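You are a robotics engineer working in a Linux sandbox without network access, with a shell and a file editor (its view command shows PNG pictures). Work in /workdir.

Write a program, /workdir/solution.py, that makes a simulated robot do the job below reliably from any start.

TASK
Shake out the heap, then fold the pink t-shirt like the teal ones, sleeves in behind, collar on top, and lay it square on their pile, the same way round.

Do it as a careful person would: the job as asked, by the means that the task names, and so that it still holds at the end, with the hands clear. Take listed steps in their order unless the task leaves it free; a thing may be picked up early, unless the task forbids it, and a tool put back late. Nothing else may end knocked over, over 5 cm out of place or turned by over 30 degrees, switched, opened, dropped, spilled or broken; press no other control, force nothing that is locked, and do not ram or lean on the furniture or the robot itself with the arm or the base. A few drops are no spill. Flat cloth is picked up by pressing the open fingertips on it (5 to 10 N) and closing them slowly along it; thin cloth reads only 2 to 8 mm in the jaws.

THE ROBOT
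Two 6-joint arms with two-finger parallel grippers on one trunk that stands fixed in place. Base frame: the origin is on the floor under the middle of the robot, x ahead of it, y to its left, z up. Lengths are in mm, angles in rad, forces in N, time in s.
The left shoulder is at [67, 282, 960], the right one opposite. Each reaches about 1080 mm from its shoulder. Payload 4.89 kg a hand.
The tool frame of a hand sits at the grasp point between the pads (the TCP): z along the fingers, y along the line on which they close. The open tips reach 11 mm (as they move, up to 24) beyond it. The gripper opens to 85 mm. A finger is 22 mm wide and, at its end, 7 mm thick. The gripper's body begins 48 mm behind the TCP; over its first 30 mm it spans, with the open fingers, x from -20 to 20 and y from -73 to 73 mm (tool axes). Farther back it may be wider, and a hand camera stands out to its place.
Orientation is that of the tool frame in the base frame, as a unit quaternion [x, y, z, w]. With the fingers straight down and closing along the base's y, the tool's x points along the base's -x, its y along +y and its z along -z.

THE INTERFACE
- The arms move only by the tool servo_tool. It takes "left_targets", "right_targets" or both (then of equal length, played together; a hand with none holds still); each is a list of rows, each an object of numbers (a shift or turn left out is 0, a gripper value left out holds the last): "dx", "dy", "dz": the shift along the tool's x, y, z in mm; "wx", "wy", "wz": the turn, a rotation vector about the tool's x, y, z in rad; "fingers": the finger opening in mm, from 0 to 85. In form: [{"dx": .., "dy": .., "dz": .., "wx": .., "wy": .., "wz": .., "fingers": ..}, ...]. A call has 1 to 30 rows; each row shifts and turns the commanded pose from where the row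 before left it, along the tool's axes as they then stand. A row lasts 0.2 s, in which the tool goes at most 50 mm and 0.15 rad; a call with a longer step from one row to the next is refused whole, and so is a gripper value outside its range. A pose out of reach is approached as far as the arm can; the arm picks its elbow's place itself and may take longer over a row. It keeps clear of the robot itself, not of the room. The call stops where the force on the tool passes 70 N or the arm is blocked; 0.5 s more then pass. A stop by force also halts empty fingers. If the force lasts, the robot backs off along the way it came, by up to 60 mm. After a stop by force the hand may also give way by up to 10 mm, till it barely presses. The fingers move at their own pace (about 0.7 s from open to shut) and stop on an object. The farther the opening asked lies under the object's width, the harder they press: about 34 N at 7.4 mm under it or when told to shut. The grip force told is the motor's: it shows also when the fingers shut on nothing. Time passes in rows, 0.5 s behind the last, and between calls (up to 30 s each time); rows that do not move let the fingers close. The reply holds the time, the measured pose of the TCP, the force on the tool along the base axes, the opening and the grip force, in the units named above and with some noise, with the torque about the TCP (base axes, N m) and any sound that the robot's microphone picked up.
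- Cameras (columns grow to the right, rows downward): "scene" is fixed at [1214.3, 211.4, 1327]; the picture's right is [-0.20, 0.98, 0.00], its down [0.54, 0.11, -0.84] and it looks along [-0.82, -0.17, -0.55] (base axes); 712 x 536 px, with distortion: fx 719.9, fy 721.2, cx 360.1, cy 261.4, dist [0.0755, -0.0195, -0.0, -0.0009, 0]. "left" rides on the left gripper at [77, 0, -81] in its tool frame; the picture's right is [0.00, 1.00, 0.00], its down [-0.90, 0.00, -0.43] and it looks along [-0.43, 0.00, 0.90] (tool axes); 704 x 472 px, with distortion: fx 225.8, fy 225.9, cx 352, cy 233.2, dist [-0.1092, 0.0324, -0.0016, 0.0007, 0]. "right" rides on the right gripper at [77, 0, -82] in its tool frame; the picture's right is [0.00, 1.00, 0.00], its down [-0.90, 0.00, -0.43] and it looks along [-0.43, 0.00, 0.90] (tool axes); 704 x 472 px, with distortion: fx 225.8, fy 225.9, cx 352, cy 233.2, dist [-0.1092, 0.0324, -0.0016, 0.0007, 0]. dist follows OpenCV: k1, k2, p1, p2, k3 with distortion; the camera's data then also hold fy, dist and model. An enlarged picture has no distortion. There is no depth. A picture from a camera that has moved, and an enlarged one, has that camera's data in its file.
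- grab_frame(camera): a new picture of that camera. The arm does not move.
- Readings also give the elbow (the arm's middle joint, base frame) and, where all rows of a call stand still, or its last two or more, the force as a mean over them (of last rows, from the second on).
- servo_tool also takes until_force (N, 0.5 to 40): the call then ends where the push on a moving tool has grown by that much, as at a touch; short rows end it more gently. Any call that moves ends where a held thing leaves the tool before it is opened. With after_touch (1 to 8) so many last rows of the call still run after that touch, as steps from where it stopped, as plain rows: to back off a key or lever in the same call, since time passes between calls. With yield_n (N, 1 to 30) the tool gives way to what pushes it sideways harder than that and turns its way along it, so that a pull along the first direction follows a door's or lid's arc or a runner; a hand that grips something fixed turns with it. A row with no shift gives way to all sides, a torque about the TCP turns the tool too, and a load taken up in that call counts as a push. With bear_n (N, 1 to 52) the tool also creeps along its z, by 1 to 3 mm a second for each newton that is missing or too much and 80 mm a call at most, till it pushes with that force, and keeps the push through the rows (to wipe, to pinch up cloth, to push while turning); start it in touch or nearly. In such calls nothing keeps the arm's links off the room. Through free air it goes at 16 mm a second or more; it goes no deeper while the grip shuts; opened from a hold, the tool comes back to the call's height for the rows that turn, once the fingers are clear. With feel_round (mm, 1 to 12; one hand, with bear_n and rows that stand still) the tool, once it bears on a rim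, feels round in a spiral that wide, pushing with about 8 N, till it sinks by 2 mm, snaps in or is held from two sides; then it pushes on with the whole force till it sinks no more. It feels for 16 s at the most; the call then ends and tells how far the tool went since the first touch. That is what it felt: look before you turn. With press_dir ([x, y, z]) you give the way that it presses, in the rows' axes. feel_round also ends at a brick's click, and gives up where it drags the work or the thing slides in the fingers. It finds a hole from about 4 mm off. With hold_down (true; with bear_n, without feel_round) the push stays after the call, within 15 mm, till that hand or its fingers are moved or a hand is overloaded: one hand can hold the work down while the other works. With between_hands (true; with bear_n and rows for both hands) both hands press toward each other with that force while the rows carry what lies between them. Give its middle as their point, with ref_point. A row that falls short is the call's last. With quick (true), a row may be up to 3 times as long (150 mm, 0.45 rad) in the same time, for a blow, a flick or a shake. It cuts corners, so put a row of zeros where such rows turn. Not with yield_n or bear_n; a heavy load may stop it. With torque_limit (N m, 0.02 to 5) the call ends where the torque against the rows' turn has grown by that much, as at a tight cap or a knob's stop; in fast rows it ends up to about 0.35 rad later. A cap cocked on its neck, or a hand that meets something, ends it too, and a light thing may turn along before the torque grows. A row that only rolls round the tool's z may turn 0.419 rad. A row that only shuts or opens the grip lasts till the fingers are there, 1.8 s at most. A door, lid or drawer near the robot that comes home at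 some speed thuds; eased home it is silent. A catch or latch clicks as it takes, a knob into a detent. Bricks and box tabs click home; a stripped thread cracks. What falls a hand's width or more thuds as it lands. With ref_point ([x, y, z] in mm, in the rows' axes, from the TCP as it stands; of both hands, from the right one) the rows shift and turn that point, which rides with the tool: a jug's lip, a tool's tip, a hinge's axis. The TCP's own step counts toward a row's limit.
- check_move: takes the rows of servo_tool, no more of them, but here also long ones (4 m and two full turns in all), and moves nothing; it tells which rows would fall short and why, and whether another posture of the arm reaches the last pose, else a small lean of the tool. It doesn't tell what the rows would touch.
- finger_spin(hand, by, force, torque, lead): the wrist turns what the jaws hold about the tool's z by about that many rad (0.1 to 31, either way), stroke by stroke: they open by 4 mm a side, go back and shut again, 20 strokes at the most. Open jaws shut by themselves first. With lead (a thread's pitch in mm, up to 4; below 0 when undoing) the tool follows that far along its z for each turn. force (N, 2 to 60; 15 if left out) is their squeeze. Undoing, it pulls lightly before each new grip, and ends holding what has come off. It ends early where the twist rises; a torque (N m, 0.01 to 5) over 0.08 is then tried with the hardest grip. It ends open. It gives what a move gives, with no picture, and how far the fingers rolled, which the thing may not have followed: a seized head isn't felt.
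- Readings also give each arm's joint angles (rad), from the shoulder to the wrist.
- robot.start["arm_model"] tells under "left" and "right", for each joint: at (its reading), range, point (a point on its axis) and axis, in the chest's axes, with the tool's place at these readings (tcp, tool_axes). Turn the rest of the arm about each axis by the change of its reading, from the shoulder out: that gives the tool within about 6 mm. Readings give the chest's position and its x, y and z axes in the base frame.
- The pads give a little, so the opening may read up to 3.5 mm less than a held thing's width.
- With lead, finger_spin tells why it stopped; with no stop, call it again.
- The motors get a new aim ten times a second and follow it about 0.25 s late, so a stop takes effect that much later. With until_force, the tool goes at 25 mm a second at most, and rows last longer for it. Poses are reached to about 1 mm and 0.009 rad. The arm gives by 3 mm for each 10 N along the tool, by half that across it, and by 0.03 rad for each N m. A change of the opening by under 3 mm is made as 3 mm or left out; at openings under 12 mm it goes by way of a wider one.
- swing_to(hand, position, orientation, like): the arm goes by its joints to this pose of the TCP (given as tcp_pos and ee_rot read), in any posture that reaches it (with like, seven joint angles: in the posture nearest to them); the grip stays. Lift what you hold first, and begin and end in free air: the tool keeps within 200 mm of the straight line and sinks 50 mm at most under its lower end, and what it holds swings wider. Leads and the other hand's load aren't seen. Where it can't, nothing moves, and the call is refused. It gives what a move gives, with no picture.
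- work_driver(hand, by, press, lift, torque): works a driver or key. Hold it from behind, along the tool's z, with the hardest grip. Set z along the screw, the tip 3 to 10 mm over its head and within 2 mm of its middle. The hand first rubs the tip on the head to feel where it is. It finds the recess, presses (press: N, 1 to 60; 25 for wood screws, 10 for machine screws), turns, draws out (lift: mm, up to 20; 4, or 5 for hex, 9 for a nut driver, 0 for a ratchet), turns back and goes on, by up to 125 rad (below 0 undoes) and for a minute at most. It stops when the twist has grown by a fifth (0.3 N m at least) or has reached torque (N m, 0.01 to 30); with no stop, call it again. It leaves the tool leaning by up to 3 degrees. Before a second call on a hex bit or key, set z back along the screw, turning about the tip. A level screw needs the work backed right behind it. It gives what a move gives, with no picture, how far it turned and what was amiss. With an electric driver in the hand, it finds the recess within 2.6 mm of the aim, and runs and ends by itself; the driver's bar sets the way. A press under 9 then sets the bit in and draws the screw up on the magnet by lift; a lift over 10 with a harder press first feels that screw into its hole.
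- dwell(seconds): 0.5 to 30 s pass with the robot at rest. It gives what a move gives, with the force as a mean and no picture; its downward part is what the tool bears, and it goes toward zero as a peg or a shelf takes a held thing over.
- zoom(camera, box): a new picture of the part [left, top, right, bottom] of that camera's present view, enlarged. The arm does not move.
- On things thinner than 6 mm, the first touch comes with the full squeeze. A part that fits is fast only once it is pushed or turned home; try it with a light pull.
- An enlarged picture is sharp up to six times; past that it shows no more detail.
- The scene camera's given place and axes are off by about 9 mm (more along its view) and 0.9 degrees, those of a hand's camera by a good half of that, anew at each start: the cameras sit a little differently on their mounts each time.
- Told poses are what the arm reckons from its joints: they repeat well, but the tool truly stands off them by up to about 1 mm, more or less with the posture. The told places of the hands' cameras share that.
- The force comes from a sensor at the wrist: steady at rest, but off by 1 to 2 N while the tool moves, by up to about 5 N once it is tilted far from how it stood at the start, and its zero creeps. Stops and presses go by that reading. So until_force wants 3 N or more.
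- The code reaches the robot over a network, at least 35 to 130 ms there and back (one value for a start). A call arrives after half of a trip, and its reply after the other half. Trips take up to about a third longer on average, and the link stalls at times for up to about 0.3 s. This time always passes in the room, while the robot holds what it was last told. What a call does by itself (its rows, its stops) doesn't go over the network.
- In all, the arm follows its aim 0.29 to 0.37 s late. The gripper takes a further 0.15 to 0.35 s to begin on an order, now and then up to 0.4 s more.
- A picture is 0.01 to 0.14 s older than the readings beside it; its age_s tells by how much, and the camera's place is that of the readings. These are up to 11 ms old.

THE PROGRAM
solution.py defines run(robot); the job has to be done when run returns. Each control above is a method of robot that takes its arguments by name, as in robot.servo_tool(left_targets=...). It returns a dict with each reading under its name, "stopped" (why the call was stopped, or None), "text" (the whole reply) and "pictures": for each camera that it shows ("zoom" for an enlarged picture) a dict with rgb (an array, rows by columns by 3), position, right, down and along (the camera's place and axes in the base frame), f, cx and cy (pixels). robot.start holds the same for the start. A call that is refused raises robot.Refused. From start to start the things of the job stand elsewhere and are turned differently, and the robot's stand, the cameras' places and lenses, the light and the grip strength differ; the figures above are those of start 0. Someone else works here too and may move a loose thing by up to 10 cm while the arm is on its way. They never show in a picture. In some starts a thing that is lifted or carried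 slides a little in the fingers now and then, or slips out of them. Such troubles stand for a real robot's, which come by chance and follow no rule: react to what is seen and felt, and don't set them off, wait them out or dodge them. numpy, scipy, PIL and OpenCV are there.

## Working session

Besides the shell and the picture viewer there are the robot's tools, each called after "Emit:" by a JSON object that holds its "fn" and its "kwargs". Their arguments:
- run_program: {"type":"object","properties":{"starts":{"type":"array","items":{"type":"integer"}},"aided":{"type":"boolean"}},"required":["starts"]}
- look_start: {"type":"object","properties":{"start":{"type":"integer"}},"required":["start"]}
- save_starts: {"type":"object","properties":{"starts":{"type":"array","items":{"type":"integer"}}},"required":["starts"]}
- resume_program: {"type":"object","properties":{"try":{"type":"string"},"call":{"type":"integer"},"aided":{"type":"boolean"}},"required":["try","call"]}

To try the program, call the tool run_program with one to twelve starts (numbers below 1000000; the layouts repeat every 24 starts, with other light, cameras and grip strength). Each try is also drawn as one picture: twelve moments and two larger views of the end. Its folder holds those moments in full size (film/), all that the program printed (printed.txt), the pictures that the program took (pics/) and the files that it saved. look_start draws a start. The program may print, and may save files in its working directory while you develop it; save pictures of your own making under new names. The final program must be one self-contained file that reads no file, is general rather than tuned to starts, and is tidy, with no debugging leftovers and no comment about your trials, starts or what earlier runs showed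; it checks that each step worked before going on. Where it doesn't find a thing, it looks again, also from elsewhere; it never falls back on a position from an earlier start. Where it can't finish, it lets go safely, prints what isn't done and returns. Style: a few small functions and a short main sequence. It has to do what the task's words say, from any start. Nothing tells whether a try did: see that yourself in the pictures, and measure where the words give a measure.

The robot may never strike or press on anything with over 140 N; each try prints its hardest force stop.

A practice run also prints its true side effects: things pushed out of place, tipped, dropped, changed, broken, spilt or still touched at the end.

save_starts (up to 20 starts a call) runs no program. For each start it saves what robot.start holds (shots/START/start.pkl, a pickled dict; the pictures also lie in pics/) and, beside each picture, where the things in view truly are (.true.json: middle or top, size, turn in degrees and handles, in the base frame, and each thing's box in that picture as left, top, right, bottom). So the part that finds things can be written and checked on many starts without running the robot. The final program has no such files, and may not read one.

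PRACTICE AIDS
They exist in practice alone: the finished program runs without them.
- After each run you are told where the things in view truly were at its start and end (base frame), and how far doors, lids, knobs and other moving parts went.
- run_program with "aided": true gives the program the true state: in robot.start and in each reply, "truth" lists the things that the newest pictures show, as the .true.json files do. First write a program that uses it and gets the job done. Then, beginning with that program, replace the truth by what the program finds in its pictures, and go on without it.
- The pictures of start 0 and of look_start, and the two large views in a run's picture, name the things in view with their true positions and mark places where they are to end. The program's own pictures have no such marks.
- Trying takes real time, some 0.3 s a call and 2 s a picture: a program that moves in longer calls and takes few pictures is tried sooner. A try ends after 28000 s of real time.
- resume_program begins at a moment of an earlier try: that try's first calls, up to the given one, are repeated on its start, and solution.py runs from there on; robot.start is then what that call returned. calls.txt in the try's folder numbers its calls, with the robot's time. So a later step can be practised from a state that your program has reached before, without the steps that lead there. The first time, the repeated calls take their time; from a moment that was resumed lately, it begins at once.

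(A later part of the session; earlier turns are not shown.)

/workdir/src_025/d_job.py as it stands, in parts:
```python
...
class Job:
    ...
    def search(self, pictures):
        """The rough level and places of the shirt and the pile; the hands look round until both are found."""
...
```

```bash
cd /workdir; python dev/score.py 026; for f in runs/026_start*; do echo $f $(cat $f/printed.txt) $(grep -E "^(STEP|TROUBLE|DISTURBED|span)" $f/log.txt | sed 's/STEP //' | cut -c1-60 | tr '\n' ';'); done; python dev/looks.py 026 -t smooth,placed -c 6 -H 150 -r 1.0 2>&1 | tail -3; grep -n -B8 -A5 -i "70 N\|passed" runs/026_start1159/log.txt runs/026_start1174/log.txt | cut -c1-330
```

```text
1152 L0  | again 188x193 fill 0.90 out  6 print 121 | placed 191x193 fill 0.91 out  6 print 124 turn  0.2 edges collar  -9 fold   1 far   1 near  11 
1154 L2  | again 190x168 fill 0.90 out  2 print  59 | placed 190x178 fill 0.91 out  2 print  94 turn  4.1 edges collar  -6 fold   2 far   8 near  -7 
1155 L3  | again 197x186 fill 0.90 out  3 print 117 | placed 196x190 fill 0.92 out  5 print 119 turn -2.1 edges collar  -9 fold   7 far  -1 near  12 
1158 L6  | again 189x173 fill 0.94 out  8 print 128 | placed 189x174 fill 0.96 out  2 print 131 turn -2.1 edges collar  -5 fold  -4 far  -8 near   3 
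1159 L7  | again 188x171 fill 0.93 out  4 print 107 | placed 194x173 fill 0.94 out  2 print 117 turn -7.5 edges collar   2 fold   3 far -18 near  19 
1160 L8  | again 192x190 fill 0.89 out  8 print 123 | placed 189x190 fill 0.92 out  5 print 126 turn -2.0 edges collar -12 fold   5 far   0 near  13 
1163 L11 | again 199x198 fill 0.91 out  7 print 125 | placed 195x201 fill 0.94 out  2 print 123 turn -0.9 edges collar -15 fold  11 far   9 near  14 
1164 L12 | again 190x180 fill 0.96 out  3 print 124 | placed 199x187 fill 0.94 out  4 print 125 turn  1.3 edges collar   5 fold  -3 far   5 near   2 
1166 L14 | again 184x173 fill 0.95 out  2 print  90 | placed 194x176 fill 0.95 out  1 print 126 turn -0.9 edges collar  -2 fold  -2 far  -5 near   2 
1170 L18 | again 195x192 fill 0.91 out 10 print 119 | placed 197x195 fill 0.92 out  2 print 129 turn  3.0 edges collar   2 fold  -1 far  13 near   4 
1171 L19 | again 194x177 fill 0.94 out  4 print 125 | placed 197x182 fill 0.95 out  2 print 125 turn -1.5 edges collar  -1 fold   1 far  -4 near   7 
1174 L22 | again 193x182 fill 0.93 out  4 print 121 | placed 201x180 fill 0.93 out  3 print 123 turn  1.0 edges collar   3 fold   1 far  -0 near   1 
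runs/026_start1152 shake_out;span 420;spread;span 287;fold_sides;fold_in_half;tuck_in;lay_on_pile;DISTURBED;TROUBLE in approach : the shirt was moved;TROUBLE in pinch : the shirt was moved;TROUBLE in lay_on_pile : the shirt was moved;lay_on_pile;
runs/026_start1154 shake_out;span 433;spread;span 274;fold_sides;fold_in_half;tuck_in;lay_on_pile;
runs/026_start1155 shake_out;span 432;spread;span 279;fold_sides;fold_in_half;tuck_in;lay_on_pile;
runs/026_start1158 shake_out;span 441;spread;span 288;fold_sides;fold_in_half;tuck_in;lay_on_pile;
runs/026_start1159 shake_out;span 421;spread;span 282;fold_sides;fold_in_half;TROUBLE in carry : the cloth could not be carried all the wa;tuck_in;lay_on_pile;
runs/026_start1160 shake_out;span 417;spread;span 286;fold_sides;fold_in_half;tuck_in;lay_on_pile;
runs/026_start1163 shake_out;span 421;spread;span 287;fold_sides;fold_in_half;tuck_in;lay_on_pile;
runs/026_start1164 shake_out;span 421;spread;span 267;fold_sides;fold_in_half;tuck_in;lay_on_pile;
runs/026_start1166 shake_out;span 423;spread;span 291;fold_sides;fold_in_half;TROUBLE in carry : the cloth could not be carried all the wa;tuck_in;lay_on_pile;
runs/026_start1170 shake_out;span 423;spread;span 280;fold_sides;fold_in_half;tuck_in;lay_on_pile;
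runs/026_start1171 shake_out;span 418;spread;span 287;fold_sides;fold_in_half;tuck_in;lay_on_pile;
runs/026_start1174 shake_out;span 416;spread;span 270;fold_sides;fold_in_half;tuck_in;lay_on_pile;
runs/026_start1159/log.txt-88-STEP fold_sides
runs/026_start1159/log.txt-89-MOVE cost 1.7 [('r', [367, 141], [453, 149], 'lean0.2', 'twist0.00'), ('l', [294, 376], [476, 392], 'lean0.6', 'twist0.35')]
runs/026_start1159/log.txt-90-58 t 97.2 dt4 rows 5 l:[280.0, 353.4, 890.3] F[-0.4, 0.9, 0.5] w43.9 g0.0 r:[344.8, 136.0, 894.1] F[-0.7, 0.2, 0.7] w44.4 g0.1 
runs/026_start1159/log.txt-91-59 grab_frame {'camera': 'scene'}
runs/026_start1159/log.txt-92-glance pink 73566 changed 0
runs/026_start1159/log.txt-93-undisturbed
runs/026_start1159/log.txt-94-60 t 99.0 dt4 rows 4 l:[279.4, 354.7, 779.8] F[-0.4, 0.5, 0.6] w43.9 g0.1 r:[345.4, 135.1, 781.8] F[-0.7, 0.4, 0.6] w44.4 g0.1 
runs/026_start1159/log.txt-95-61 t 100.1 dt7 rows 2 l:[280.6, 355.3, 764.0] F[-1.2, 2.7, 21.3] w45.1 g2.5 r:[346.2, 136.3, 764.7] F[-0.4, 0.6, 8.0] w44.9 g1.3 
runs/026_start1159/log.txt:96:62 t 101.3 dt11 rows 3 l:[297.2, 360.6, 766.2] F[1.5, 1.0, 6.6] w13.2 g2.1 r:[364.2, 138.4, 767.6] F[0.0, 0.4, 3.1] w1.9 g26.5 stopped in row 3 (left hand): the force on the tool passed its limit at 70 N (the readings are from after the stop); the commanded pose is now the mea
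runs/026_start1159/log.txt-97-63 t 102.2 dt10 rows 1 l:[296.0, 360.3, 766.6] F[1.1, 1.7, 7.3] w3.6 g26.8 r:[364.2, 138.4, 767.5] F[-0.5, 0.8, 3.2] w1.9 g26.7 
runs/026_start1159/log.txt-98-64 t 104.9 dt32 rows 10 l:[475.3, 391.7, 774.7] F[-0.8, -0.3, 2.2] w3.6 g26.5 r:[452.9, 148.3, 776.2] F[-0.7, 0.1, 1.4] w1.9 g26.6 
runs/026_start1159/log.txt-99-65 t 106.2 dt15 rows 1 l:[474.9, 392.1, 774.2] F[0.2, -0.4, 0.2] w25.6 g0.1 r:[453.6, 148.8, 775.8] F[-0.1, 0.4, 0.3] w25.9 g0.0 
runs/026_start1159/log.txt-100-66 t 107.3 dt9 rows 2 l:[474.9, 392.5, 891.8] F[0.5, -0.7, -1.1] w25.6 g0.1 r:[453.2, 149.2, 893.3] F[-0.2, 0.3, 0.0] w25.9 g0.1 
runs/026_start1159/log.txt-101-67 t 109.0 dt5 rows 5 l:[445.5, 301.2, 1176.8] F[0.2, 0.0, -0.3] w70.3 g0.1 r:[469.7, -293.5, 1083.4] F[-0.4, 0.4, -0.2] w70.0 g0.1 
--
runs/026_start1174/log.txt-10-shift left [-4.7 -0.7]
runs/026_start1174/log.txt-11-8 t 9.9 dt3 rows 4 l:[656.9, 635.3, 914.8] F[0.0, -0.2, 0.4] w0.0 g23.5 r:[501.0, -330.8, 1228.4] F[-0.1, -0.2, -0.2] w0.0 g22.7 
runs/026_start1174/log.txt-12-9 t 11.0 dt2 rows 1 l:[657.3, 635.4, 894.9] F[0.4, -0.1, 0.5] w0.0 g23.9 
runs/026_start1174/log.txt-13-10 t 15.4 dt7 rows 21 l:[657.4, 635.7, 811.3] F[-0.1, -0.6, 0.7] w0.0 g21.0 stopped in row 10 (left hand): the force on the tool changed by as much as was asked; the commanded pose now lies on the row's line, as far along as t
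runs/026_start1174/log.txt-14-11 t 17.2 dt3 rows 1 l:[658.0, 636.8, 914.3] F[0.0, -0.2, 0.1] w0.0 g23.6 
runs/026_start1174/log.txt-15-felt 786.8
runs/026_start1174/log.txt-16-12 t 19.4 dt4 rows 2 l:[640.5, 417.8, 915.1] F[0.4, -0.2, -0.2] w0.0 g23.8 r:[501.7, -329.1, 1228.3] F[-0.6, -0.3, -0.7] w0.0 g23.0 
runs/026_start1174/log.txt-17-13 t 21.6 dt3 rows 3 l:[639.8, 416.7, 811.4] F[0.4, 0.1, 0.2] w0.0 g24.1 
runs/026_start1174/log.txt:18:14 t 24.6 dt3 rows 21 l:[640.4, 417.2, 764.2] F[-0.1, 0.4, 1.1] w0.0 g24.1 stopped in row 7 (left hand): the force on the tool passed its limit at 70 N (the readings are from after the stop); the commanded pose is now the mea
runs/026_start1174/log.txt-19-15 t 25.7 dt2 rows 2 l:[640.1, 416.7, 913.2] F[0.0, 0.6, -0.6] w0.0 g23.5 
runs/026_start1174/log.txt-20-felt 739.7
runs/026_start1174/log.txt-21-16 t 28.2 dt3 rows 4 l:[660.2, 637.7, 1178.1] F[-0.1, 0.2, -0.5] w69.9 g0.0 r:[501.3, -330.5, 1228.3] F[-0.1, 0.1, -0.5] w70.8 g0.2 
runs/026_start1174/log.txt-22-17 zoom {'camera': 'left', 'box': [150, 0, 550, 290]}
runs/026_start1174/log.txt-23-LOOK pile 17 at 657 635 770 0.000 area 30966 print 552 left
```

View /tmp/m.png

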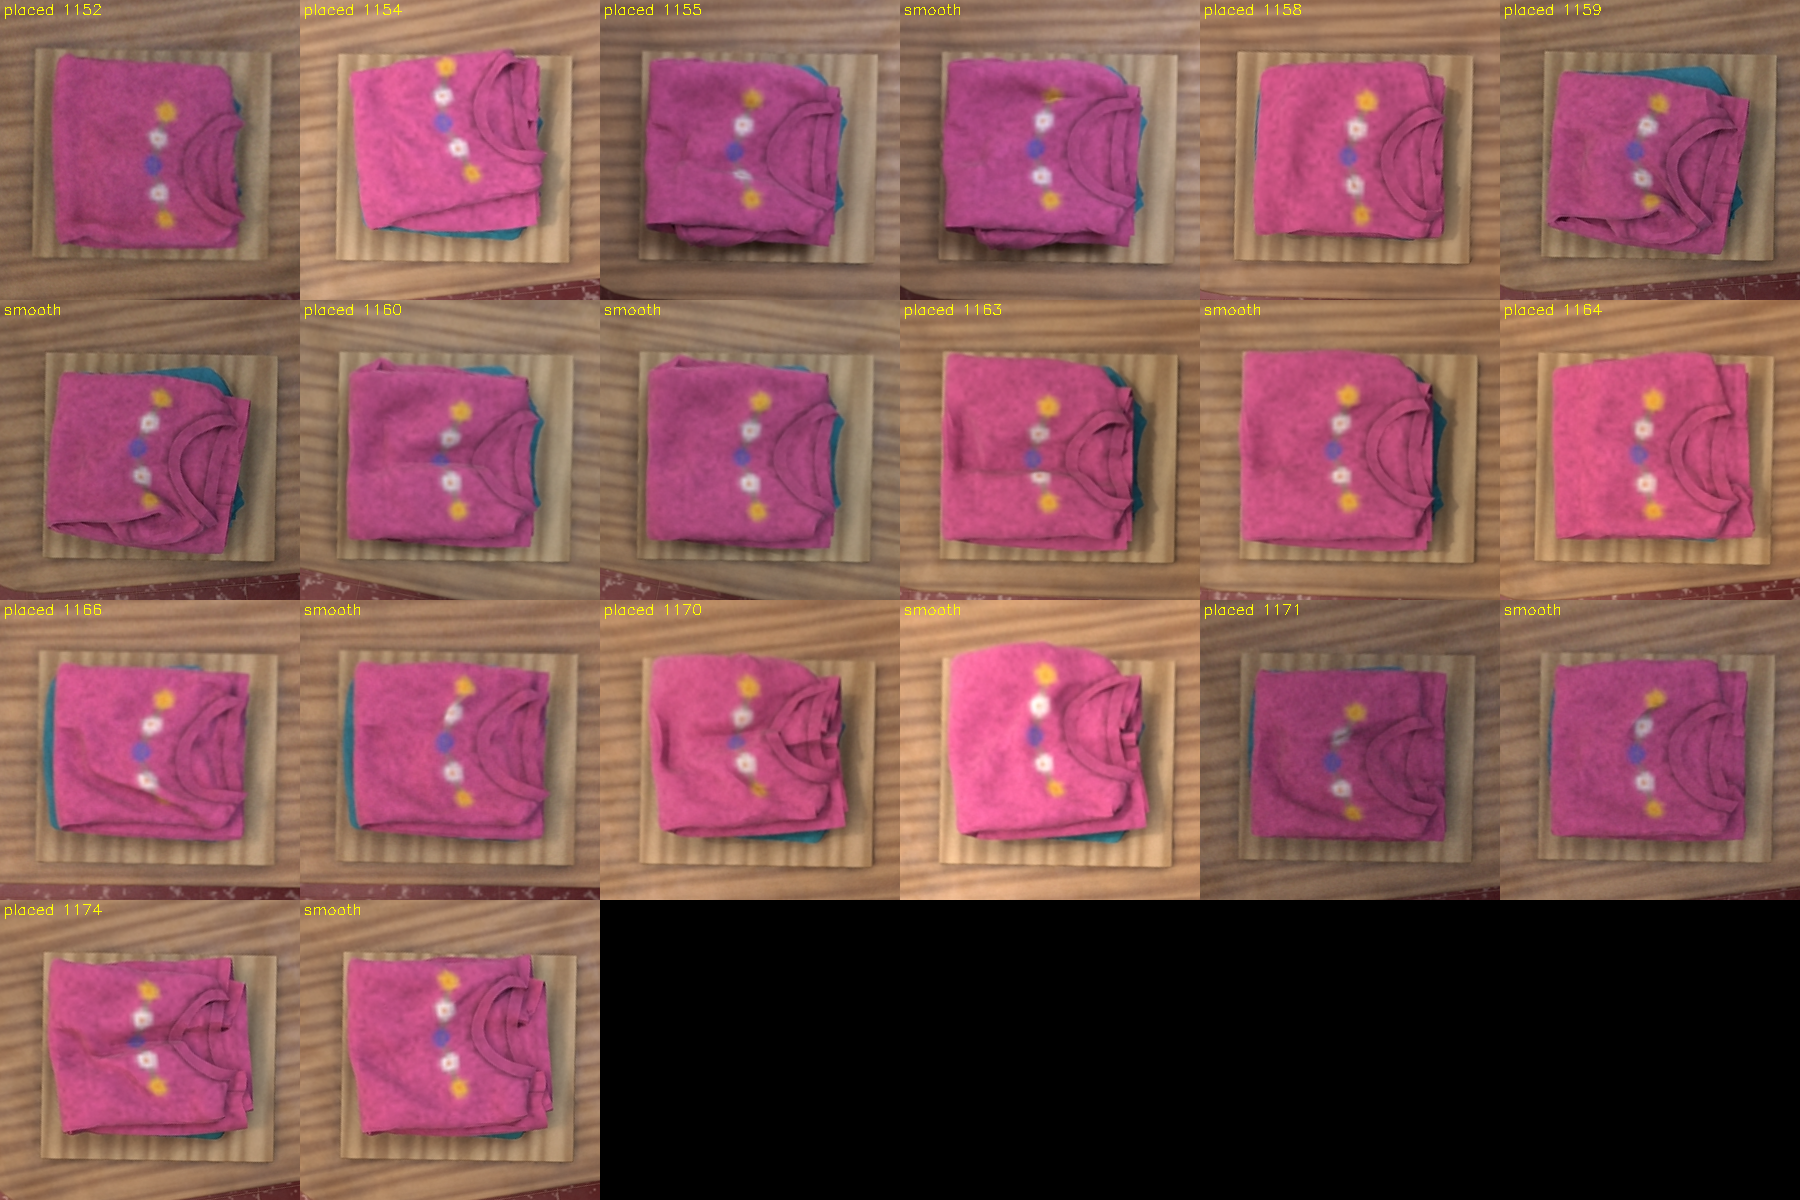

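```bash
cd /workdir; for k in 026_start1154 026_start1159 026_start1166 025_start1172; do echo == $k; sed -n '/STEP fold_in_half/,/STEP tuck_in/p' runs/$k/log.txt | grep -v "glance\|undist\|zoom\|grab" | cut -c1-200; done; grep -l "passed its limit" runs/0[12]*/log.txt | wc -l;  grep -c "passed its limit" runs/0{17,19,24,25,26}*/log.txt | grep -v ":0"
```

```text
== 026_start1154
STEP fold_in_half
MOVE cost 3.6 [('l', [687, -54], [723, -376], 'lean0.6', 'twist0.00'), ('r', [795, -60], [832, -336], 'lean0.0', 'twist0.00')]
82 t 133.1 dt4 rows 4 l:[671.3, -38.9, 889.5] F[-0.5, -1.2, -1.0] w34.8 g0.1 r:[791.4, -43.8, 894.8] F[0.1, -0.4, -0.7] w35.2 g0.0 
84 t 136.0 dt14 rows 4 l:[672.1, -36.6, 780.4] F[-0.2, -1.1, -1.1] w34.8 g0.0 r:[792.5, -42.4, 782.5] F[0.5, -0.2, 0.3] w35.2 g0.0 
85 t 137.3 dt15 rows 2 l:[672.1, -36.9, 766.8] F[-1.9, 0.5, 11.9] w35.2 g1.5 r:[793.2, -39.8, 765.9] F[-0.7, 0.2, 8.5] w35.6 g0.3 
86 t 140.1 dt36 rows 3 l:[673.1, -54.7, 767.8] F[-1.9, 0.1, 10.6] w2.4 g37.4 r:[795.2, -57.5, 768.0] F[0.7, -0.8, 8.4] w5.9 g7.2 
87 t 141.1 dt15 rows 1 l:[673.1, -54.7, 767.8] F[-1.9, 0.1, 10.9] w2.4 g37.8 r:[795.2, -57.5, 768.0] F[0.8, -1.1, 8.8] w5.5 g7.0 
88 t 145.5 dt82 rows 14 l:[706.4, -369.1, 779.5] F[2.0, -0.1, -0.5] w2.4 g38.1 r:[833.1, -334.7, 787.4] F[-1.1, -0.2, 1.4] w3.3 g38.1 
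89 t 147.1 dt32 rows 1 l:[706.4, -369.1, 779.4] F[0.6, -0.9, -0.6] w26.4 g0.1 r:[833.1, -334.7, 787.5] F[0.5, 0.2, 1.0] w26.0 g0.1 
90 t 148.3 dt16 rows 2 l:[706.8, -369.4, 884.5] F[0.7, -1.4, -1.2] w26.4 g0.1 r:[831.4, -334.7, 892.5] F[-0.3, 0.1, -0.1] w26.0 g0.0 
91 t 151.5 dt13 rows 7 l:[471.5, 291.4, 1084.9] F[0.0, -0.7, 0.2] w70.4 g0.0 r:[771.1, -299.6, 1177.0] F[0.0, 0.1, 0.2] w70.4 g0.0 
LOOK half 92 at 771 -304 745 0.068 area 29450 print 187 right
STEP tuck_in
== 026_start1159
STEP fold_in_half
MOVE cost 3.2 [('r', [406, 461], [433, 128], 'lean0.4', 'twist0.30'), ('l', [518, 466], [552, 145], 'lean0.2', 'twist0.00')]
82 t 129.9 dt5 rows 8 l:[521.6, 483.6, 893.2] F[0.2, -0.1, 0.2] w35.5 g0.0 r:[391.5, 473.3, 892.3] F[0.2, 0.4, -0.5] w34.8 g0.2 
84 t 132.6 dt14 rows 4 l:[520.8, 486.5, 783.1] F[0.7, 0.1, -0.3] w35.5 g0.0 r:[391.5, 475.9, 781.9] F[0.9, 0.3, -0.3] w34.8 g0.2 
85 t 134.1 dt18 rows 2 l:[521.9, 486.1, 766.5] F[0.0, -0.2, 6.0] w33.6 g2.9 r:[391.5, 476.4, 766.6] F[0.3, -0.1, 5.5] w35.2 g0.7 
86 t 136.3 dt30 rows 3 l:[524.7, 468.2, 768.1] F[0.5, -2.4, 11.9] w7.9 g3.8 r:[397.1, 460.6, 767.5] F[1.2, 2.2, 5.9] w1.6 g26.6 
87 t 137.2 dt11 rows 1 l:[524.7, 468.1, 768.1] F[0.3, -2.2, 11.9] w7.9 g3.8 r:[397.1, 460.6, 767.5] F[1.0, 2.1, 5.7] w1.6 g26.6 
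88 t 138.5 dt15 rows 14 l:[528.8, 417.6, 841.1] F[-0.1, 0.2, -0.9] w0.0 g22.1 r:[401.2, 406.9, 842.5] F[0.6, 0.3, -1.4] w1.6 g27.0 stopped in row 4 (left hand): the held thing left the tool; the comma
89 t 139.9 dt16 rows 4 l:[523.7, 465.6, 776.0] F[-0.2, -0.7, -0.9] w0.0 g21.9 r:[397.8, 457.4, 774.2] F[0.7, 0.5, -1.3] w1.6 g27.1 
90 t 140.9 dt9 rows 1 r:[397.8, 457.3, 774.4] F[0.6, 0.4, -1.0] w1.6 g26.7 
91 t 142.4 dt15 rows 1 l:[523.0, 466.2, 776.1] F[0.6, -0.9, -0.7] w40.0 g0.1 r:[397.7, 457.3, 774.5] F[0.4, 0.5, -0.8] w39.6 g0.1 
92 t 143.8 dt12 rows 4 l:[523.4, 466.6, 944.6] F[-0.2, -0.7, -0.5] w40.0 g0.1 r:[397.7, 457.5, 941.7] F[0.2, 0.6, -1.3] w39.6 g0.0 
TROUBLE in carry : the cloth could not be carried all the way
93 t 147.1 dt5 rows 8 l:[486.0, 300.8, 1178.4] F[0.4, -0.5, -0.4] w70.0 g0.1 r:[473.9, -293.0, 1083.4] F[0.0, 0.4, -0.3] w70.8 g0.1 
LOOK half 94 at 478 303 745 0.105 area 57793 print 0 left
measure [496 114] 95.5 L 385 W 160 all 165 
MOVE cost 3.0 [('r', [403, 443], [431, 149], 'lean0.4', 'twist0.30'), ('l', [517, 462], [554, 153], 'lean0.2', 'twist0.00')]
96 t 151.9 dt6 rows 8 l:[520.8, 479.4, 894.1] F[0.5, -0.6, -0.1] w34.8 g0.1 r:[389.0, 455.6, 892.8] F[0.7, 0.5, -1.2] w34.8 g0.2 
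98 t 154.8 dt14 rows 4 l:[519.8, 482.0, 783.2] F[0.0, -0.8, -0.8] w34.8 g0.1 r:[388.3, 458.0, 782.3] F[0.9, 0.1, -0.6] w34.8 g0.1 
99 t 155.8 dt18 rows 2 l:[520.2, 482.1, 766.2] F[-1.4, -0.2, 10.4] w35.2 g1.0 r:[386.7, 458.3, 766.8] F[-0.1, -0.4, 5.7] w35.2 g0.3 
100 t 158.3 dt53 rows 3 l:[523.2, 464.5, 767.7] F[-0.2, -2.1, 10.8] w4.8 g16.3 r:[392.8, 443.1, 766.6] F[-0.5, 2.0, 4.2] w1.9 g26.9 
101 t 159.2 dt21 rows 1 l:[523.2, 464.6, 767.7] F[-0.3, -1.7, 10.9] w4.8 g16.2 r:[392.8, 443.1, 766.6] F[-0.6, 1.7, 4.3] w1.9 g26.9 
102 t 162.6 dt72 rows 13 l:[554.7, 152.7, 788.1] F[0.1, 0.0, 0.7] w3.1 g26.7 r:[419.9, 141.7, 783.8] F[0.7, 1.0, -0.5] w1.9 g26.8 
103 t 163.9 dt18 rows 1 l:[554.6, 152.7, 787.5] F[0.9, -0.8, 0.6] w26.4 g0.1 r:[419.7, 141.7, 784.0] F[0.9, 0.4, -0.6] w25.9 g0.0 
104 t 165.0 dt13 rows 2 l:[554.6, 153.5, 893.6] F[0.4, 0.0, 0.3] w26.4 g0.2 r:[420.0, 141.1, 889.4] F[0.2, 0.7, -0.5] w25.9 g0.0 
105 t 166.8 dt6 rows 5 l:[491.5, 208.1, 1177.4] F[0.1, -0.2, 0.0] w69.6 g0.0 r:[471.4, -293.3, 1082.7] F[0.0, 0.4, -0.1] w70.0 g0.0 
LOOK half 106 at 491 204 745 0.105 area 30348 print 409 left
STEP tuck_in
== 026_start1166
STEP fold_in_half
MOVE cost 2.2 [('r', [703, 247], [706, -73], 'lean0.4', 'twist0.00'), ('l', [821, 245], [831, -65], 'lean0.2', 'twist0.00')]
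82 t 121.9 dt3 rows 6 l:[825.1, 264.0, 893.4] F[1.1, -0.1, -0.7] w35.2 g0.0 r:[692.9, 264.1, 890.4] F[0.1, -1.0, -1.4] w34.7 g0.0 
84 t 124.7 dt15 rows 4 l:[824.6, 264.9, 782.7] F[0.6, -0.1, 0.0] w35.2 g0.1 r:[692.8, 265.7, 781.1] F[0.2, -0.9, -0.6] w34.7 g0.0 
85 t 125.8 dt13 rows 2 l:[825.9, 265.9, 766.0] F[-2.3, 0.6, 7.6] w35.2 g0.8 r:[694.2, 266.9, 767.1] F[-1.2, -1.7, 7.1] w35.2 g0.4 
86 t 128.2 dt42 rows 3 l:[828.2, 247.9, 768.0] F[-0.2, -1.6, 9.0] w3.5 g15.6 r:[694.5, 249.3, 767.8] F[-0.5, -1.4, 7.2] w8.0 g5.7 
87 t 129.1 dt16 rows 1 l:[828.2, 247.9, 768.0] F[-0.2, -1.5, 9.0] w3.5 g15.4 r:[694.5, 249.3, 767.8] F[-0.3, -1.4, 7.0] w8.0 g6.0 
88 t 130.4 dt33 rows 13 l:[827.6, 188.5, 848.7] F[0.0, 0.9, -0.7] w3.2 g13.5 r:[695.0, 184.5, 850.4] F[0.0, -0.9, -1.1] w0.0 g27.5 stopped in row 4 (right hand): the held thing left the tool; the comm
89 t 132.2 dt35 rows 5 l:[825.9, 245.9, 775.6] F[1.1, -0.1, -0.6] w3.2 g14.5 r:[694.0, 246.9, 773.5] F[0.0, -0.8, -0.9] w0.0 g27.9 
90 t 133.1 dt11 rows 1 l:[826.0, 246.3, 775.9] F[1.1, -0.2, -0.2] w3.2 g14.5 
91 t 134.6 dt17 rows 1 l:[826.0, 246.3, 775.5] F[0.9, -0.1, -0.6] w40.0 g0.1 r:[693.8, 247.1, 773.7] F[0.0, -0.8, -0.9] w40.0 g0.1 
92 t 136.1 dt11 rows 4 l:[826.4, 246.4, 943.5] F[0.9, -0.2, -0.6] w40.0 g0.0 r:[694.5, 247.2, 941.6] F[0.2, -0.9, -1.0] w40.0 g0.0 
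TROUBLE in carry : the cloth could not be carried all the way
93 t 138.1 dt4 rows 6 l:[724.0, 109.6, 1183.7] F[0.0, 0.3, -1.3] w70.1 g0.1 r:[470.2, -293.2, 1082.6] F[-0.6, -0.3, 0.4] w70.1 g0.0 
LOOK half 94 at 769 89 745 0.010 area 63875 print 0 left
measure [ 768 -104] 89.5 L 393 W 172 all 175 
MOVE cost 2.3 [('r', [714, 247], [704, -71], 'lean0.4', 'twist0.00'), ('l', [833, 242], [832, -68], 'lean0.2', 'twist0.00')]
96 t 141.7 dt4 rows 6 l:[838.2, 260.1, 893.9] F[0.2, -0.2, 0.1] w35.2 g0.1 r:[704.8, 265.0, 892.8] F[-0.6, -0.8, 0.2] w34.7 g0.0 
98 t 143.4 dt8 rows 4 l:[838.1, 261.9, 782.9] F[0.4, -0.1, -0.3] w35.2 g0.0 r:[705.9, 266.8, 781.3] F[0.3, -1.0, -0.3] w34.7 g0.1 
99 t 144.5 dt17 rows 2 l:[838.1, 263.1, 765.8] F[-1.2, 0.1, 7.3] w35.2 g0.2 r:[706.2, 267.5, 766.9] F[-0.7, -1.8, 7.0] w35.2 g0.6 
100 t 145.8 dt22 rows 3 l:[839.1, 246.4, 767.1] F[0.6, 2.6, 8.7] w1.9 g36.7 r:[705.6, 249.8, 767.5] F[0.6, 0.4, 5.8] w3.2 g36.7 
101 t 146.7 dt14 rows 1 l:[839.1, 246.5, 767.1] F[0.4, 2.4, 9.1] w1.9 g37.0 r:[705.6, 249.8, 767.6] F[0.4, 0.3, 5.8] w3.2 g37.1 
102 t 150.9 dt114 rows 13 l:[830.3, -63.6, 786.7] F[-0.9, 0.9, -1.0] w1.9 g36.8 r:[695.3, -70.1, 786.0] F[0.3, -1.0, -0.1] w3.2 g36.0 
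103 t 152.3 dt32 rows 1 l:[830.2, -63.6, 786.7] F[-0.7, 0.4, -1.5] w25.9 g0.0 r:[694.9, -70.2, 785.2] F[0.2, -0.8, -0.5] w25.9 g0.1 
104 t 153.6 dt13 rows 2 l:[830.8, -63.9, 893.0] F[0.1, 0.3, -1.1] w25.9 g0.1 r:[694.9, -70.0, 891.8] F[0.5, -0.6, -0.9] w25.9 g0.1 
route legs 2
105 t 156.0 dt7 rows 7 l:[470.9, 292.3, 1082.9] F[0.8, -0.2, -0.1] w70.1 g0.1 r:[727.4, -29.3, 1183.9] F[-0.5, 0.3, 0.4] w70.7 g0.1 
LOOK half 106 at 769 -9 745 0.010 area 30525 print 324 right
STEP tuck_in
== 025_start1172
STEP fold_in_half
MOVE cost 0.9 [('l', [432, 217], [436, -114], 'lean0.4', 'twist0.00'), ('r', [554, 216], [565, -106], 'lean0.0', 'twist0.00')]
82 t 120.7 dt6 rows 8 l:[422.2, 236.3, 891.2] F[0.7, 1.5, -0.9] w35.1 g0.0 r:[554.5, 233.8, 894.2] F[0.7, 0.0, 0.1] w34.8 g0.0 
84 t 123.5 dt11 rows 4 l:[422.9, 238.0, 781.1] F[0.4, 1.0, -1.5] w35.1 g0.0 r:[554.2, 236.0, 782.6] F[0.4, -0.1, 0.2] w34.8 g0.2 
85 t 124.6 dt10 rows 2 l:[423.3, 237.1, 766.6] F[0.3, 2.9, 12.5] w35.9 g2.0 r:[554.2, 236.6, 765.8] F[-0.8, -0.2, 7.9] w35.1 g1.4 
86 t 127.2 dt32 rows 3 l:[423.7, 219.9, 767.8] F[-4.5, 4.1, 24.1] w2.9 g35.7 r:[554.2, 218.4, 767.2] F[0.1, -0.9, 6.9] w5.2 g3.6 
87 t 128.2 dt11 rows 1 l:[423.1, 219.7, 768.4] F[1.9, 2.6, 5.2] w2.3 g36.1 r:[554.4, 218.4, 767.1] F[-0.1, -1.6, 8.6] w5.2 g3.1 
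88 t 129.6 dt15 rows 14 l:[422.9, 159.7, 847.5] F[1.0, 1.7, -1.3] w2.3 g35.5 r:[556.4, 159.5, 846.7] F[0.2, 0.7, 0.0] w0.0 g28.6 stopped in row 4 (right hand): the held thing left the tool; the comman
89 t 131.1 dt14 rows 4 l:[423.0, 217.5, 773.8] F[0.5, 1.0, -1.3] w2.3 g36.1 r:[553.8, 216.5, 775.9] F[0.2, -0.4, -0.1] w0.0 g28.6 
90 t 132.0 dt8 rows 1 l:[423.0, 217.4, 773.9] F[0.3, 1.2, -1.4] w2.3 g35.7 
91 t 133.6 dt12 rows 1 l:[423.0, 217.5, 773.9] F[0.3, 1.7, -1.5] w40.3 g0.1 r:[553.8, 216.4, 775.6] F[0.0, -0.1, -0.5] w40.0 g0.1 
92 t 135.1 dt9 rows 4 l:[422.7, 217.8, 941.9] F[1.3, 1.3, -2.5] w40.3 g0.0 r:[554.3, 216.6, 943.8] F[0.0, 0.5, -0.4] w40.0 g0.1 
TROUBLE in carry : the cloth could not be carried all the way
93 t 137.1 dt3 rows 6 l:[470.8, 292.7, 1084.4] F[0.1, 0.4, -1.5] w70.5 g0.0 r:[500.9, 57.0, 1178.8] F[0.7, 0.0, -0.5] w69.9 g0.0 
LOOK half 94 at 492 56 745 0.025 area 64617 print 0 right
measure [ 500 -134] 92.5 L 388 W 171 all 177 
MOVE cost 1.0 [('l', [421, 214], [432, -110], 'lean0.4', 'twist0.00'), ('r', [547, 214], [565, -99], 'lean0.0', 'twist0.00')]
96 t 139.7 dt3 rows 3 l:[412.3, 232.2, 892.6] F[0.3, 1.2, -0.8] w35.6 g0.1 r:[546.0, 232.5, 893.6] F[0.6, -0.2, 0.2] w34.8 g0.2 
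98 t 141.5 dt4 rows 4 l:[412.1, 234.2, 782.1] F[0.8, 1.3, -0.7] w35.6 g0.0 r:[546.2, 234.3, 782.4] F[0.5, 0.0, -0.1] w34.8 g0.1 
99 t 142.6 dt8 rows 2 l:[412.6, 234.3, 766.3] F[0.0, 2.2, 12.0] w35.9 g1.9 r:[546.7, 235.0, 764.8] F[-0.6, -0.8, 6.4] w35.1 g0.6 
100 t 143.9 dt15 rows 3 l:[412.5, 216.6, 767.3] F[1.8, 2.2, 12.6] w0.0 g27.2 r:[547.9, 218.9, 767.5] F[-0.1, 2.3, 8.1] w3.1 g35.6 
101 t 144.8 dt11 rows 1 l:[412.7, 216.3, 767.4] F[2.1, 1.9, 4.8] w0.0 g27.5 r:[548.0, 218.9, 767.4] F[-0.5, 2.0, 9.8] w3.1 g35.7 
102 t 146.6 dt17 rows 2 l:[412.5, 227.2, 795.4] F[0.6, 1.4, -1.8] w34.8 g0.1 
103 t 147.7 dt11 rows 2 l:[412.7, 227.0, 781.3] F[0.2, 1.4, -1.4] w34.8 g0.1 
104 t 149.0 dt14 rows 2 l:[412.4, 229.1, 766.4] F[0.4, 4.0, 15.8] w35.6 g2.1 
105 t 150.3 dt22 rows 3 l:[411.9, 211.7, 766.6] F[-3.8, 4.2, 16.4] w2.3 g35.5 
106 t 151.2 dt23 rows 1 l:[411.9, 211.7, 766.6] F[-1.6, 3.5, 14.4] w2.3 g35.9 
107 t 154.7 dt69 rows 14 l:[422.8, -110.4, 785.5] F[1.3, 2.2, -1.0] w2.3 g35.9 r:[564.9, -99.4, 788.2] F[-0.1, 0.5, 0.1] w3.1 g35.6 
108 t 156.2 dt29 rows 1 l:[422.7, -110.2, 784.3] F[0.8, 1.6, -1.0] w26.5 g0.0 r:[564.9, -99.3, 788.1] F[0.0, 0.2, 0.1] w26.0 g0.0 
109 t 157.3 dt17 rows 2 l:[422.5, -109.9, 890.3] F[0.4, 1.2, -2.3] w26.5 g0.1 r:[565.1, -99.6, 893.3] F[0.1, 0.3, -0.4] w26.0 g0.1 
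route legs 2
110 t 159.5 dt13 rows 6 l:[470.7, 293.2, 1083.1] F[-0.2, 0.5, -1.6] w69.9 g0.1 r:[499.1, -34.4, 1178.2] F[0.4, -0.2, -0.5] w70.7 g0.1 
LOOK half 111 at 493 -43 745 0.025 area 32609 print 472 right
STEP tuck_in
4
runs/026_start1159/log.txt:1
runs/026_start1174/log.txt:1
```

```bash
cd /workdir; cat > /tmp/t9.py <<'E'
import re,glob,sys,numpy as np
# per pinch: step, lean, twist, landing force, after close force, width after close, width after carry
rows=[]
for n in sys.argv[1:]:
  for d in sorted(glob.glob(f'/workdir/runs/{n}_start*')):
    L=open(d+'/log.txt').read().split('\n'); step=None
    for i,l in enumerate(L):
        if l.startswith('STEP'): step=l.split()[1]
        if l.startswith('MOVE'):
            hs=re.findall(r"\('(.)', \[.*?\], \[.*?\], 'lean([\d.]+)', 'twist([-\d.]+)'",l)
            calls=[]
            for m in L[i+1:]:
                if m.startswith(('MOVE','STEP','LOOK')): break
                if re.match(r'\d+ t ',m): calls.append(m)
            for h,lean,tw in hs:
                seq=[]
                for c in calls:
                    g=re.search(h+r':\[([^\]]*)\] F\[([^\]]*)\] w([\d.]+) g([\d.]+)',c)
                    if g: seq.append((float(g[1].split(',')[2]),float(g[2].split(',')[2]),float(g[3]),float(g[4])))
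                k=[j for j,s in enumerate(seq) if s[3]>15 and s[2]<15 and j>1]
                if not k: continue
                k=k[0]
                land=[s for s in seq[:k] if s[2]>25][-1]
                rows.append((n,d[-4:],step,h,float(lean),float(tw),land[1],seq[k][1],seq[min(k+1,len(seq)-1)][2],seq[min(k+2,len(seq)-1)][2]))
import collections
for step in ('shake_out','spread','fold_sides','fold_in_half','lay_on_pile'):
    for lean in (0,.2,.4,.6,.8):
        R=np.array([r[6:] for r in rows if r[2]==step and abs(r[4]-lean)<.01])
        if len(R): print(step,lean,len(R),'land',np.percentile(R[:,0],[0,25,50,75,100]).round(),'shut',np.percentile(R[:,1],[0,50,100]).round(),'w',np.percentile(R[:,2],[0,10,25,50,100]).round(1),'lost',(R[:,3]<.35).sum())
E
python /tmp/t9.py 025 026; echo; python /tmp/t9.py 019 024 | grep half
```

```text
Traceback (most recent call last):
  File "/tmp/t9.py", line 23, in <module>
    land=[s for s in seq[:k] if s[2]>25][-1]
         ~~~~~~~~~~~~~~~~~~~~~~~~~~~~~~~^^^^
IndexError: list index out of range
Traceback (most recent call last):
  File "/tmp/t9.py", line 23, in <module>
    land=[s for s in seq[:k] if s[2]>25][-1]
         ~~~~~~~~~~~~~~~~~~~~~~~~~~~~~~~^^^^
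IndexError: list index out of range
```

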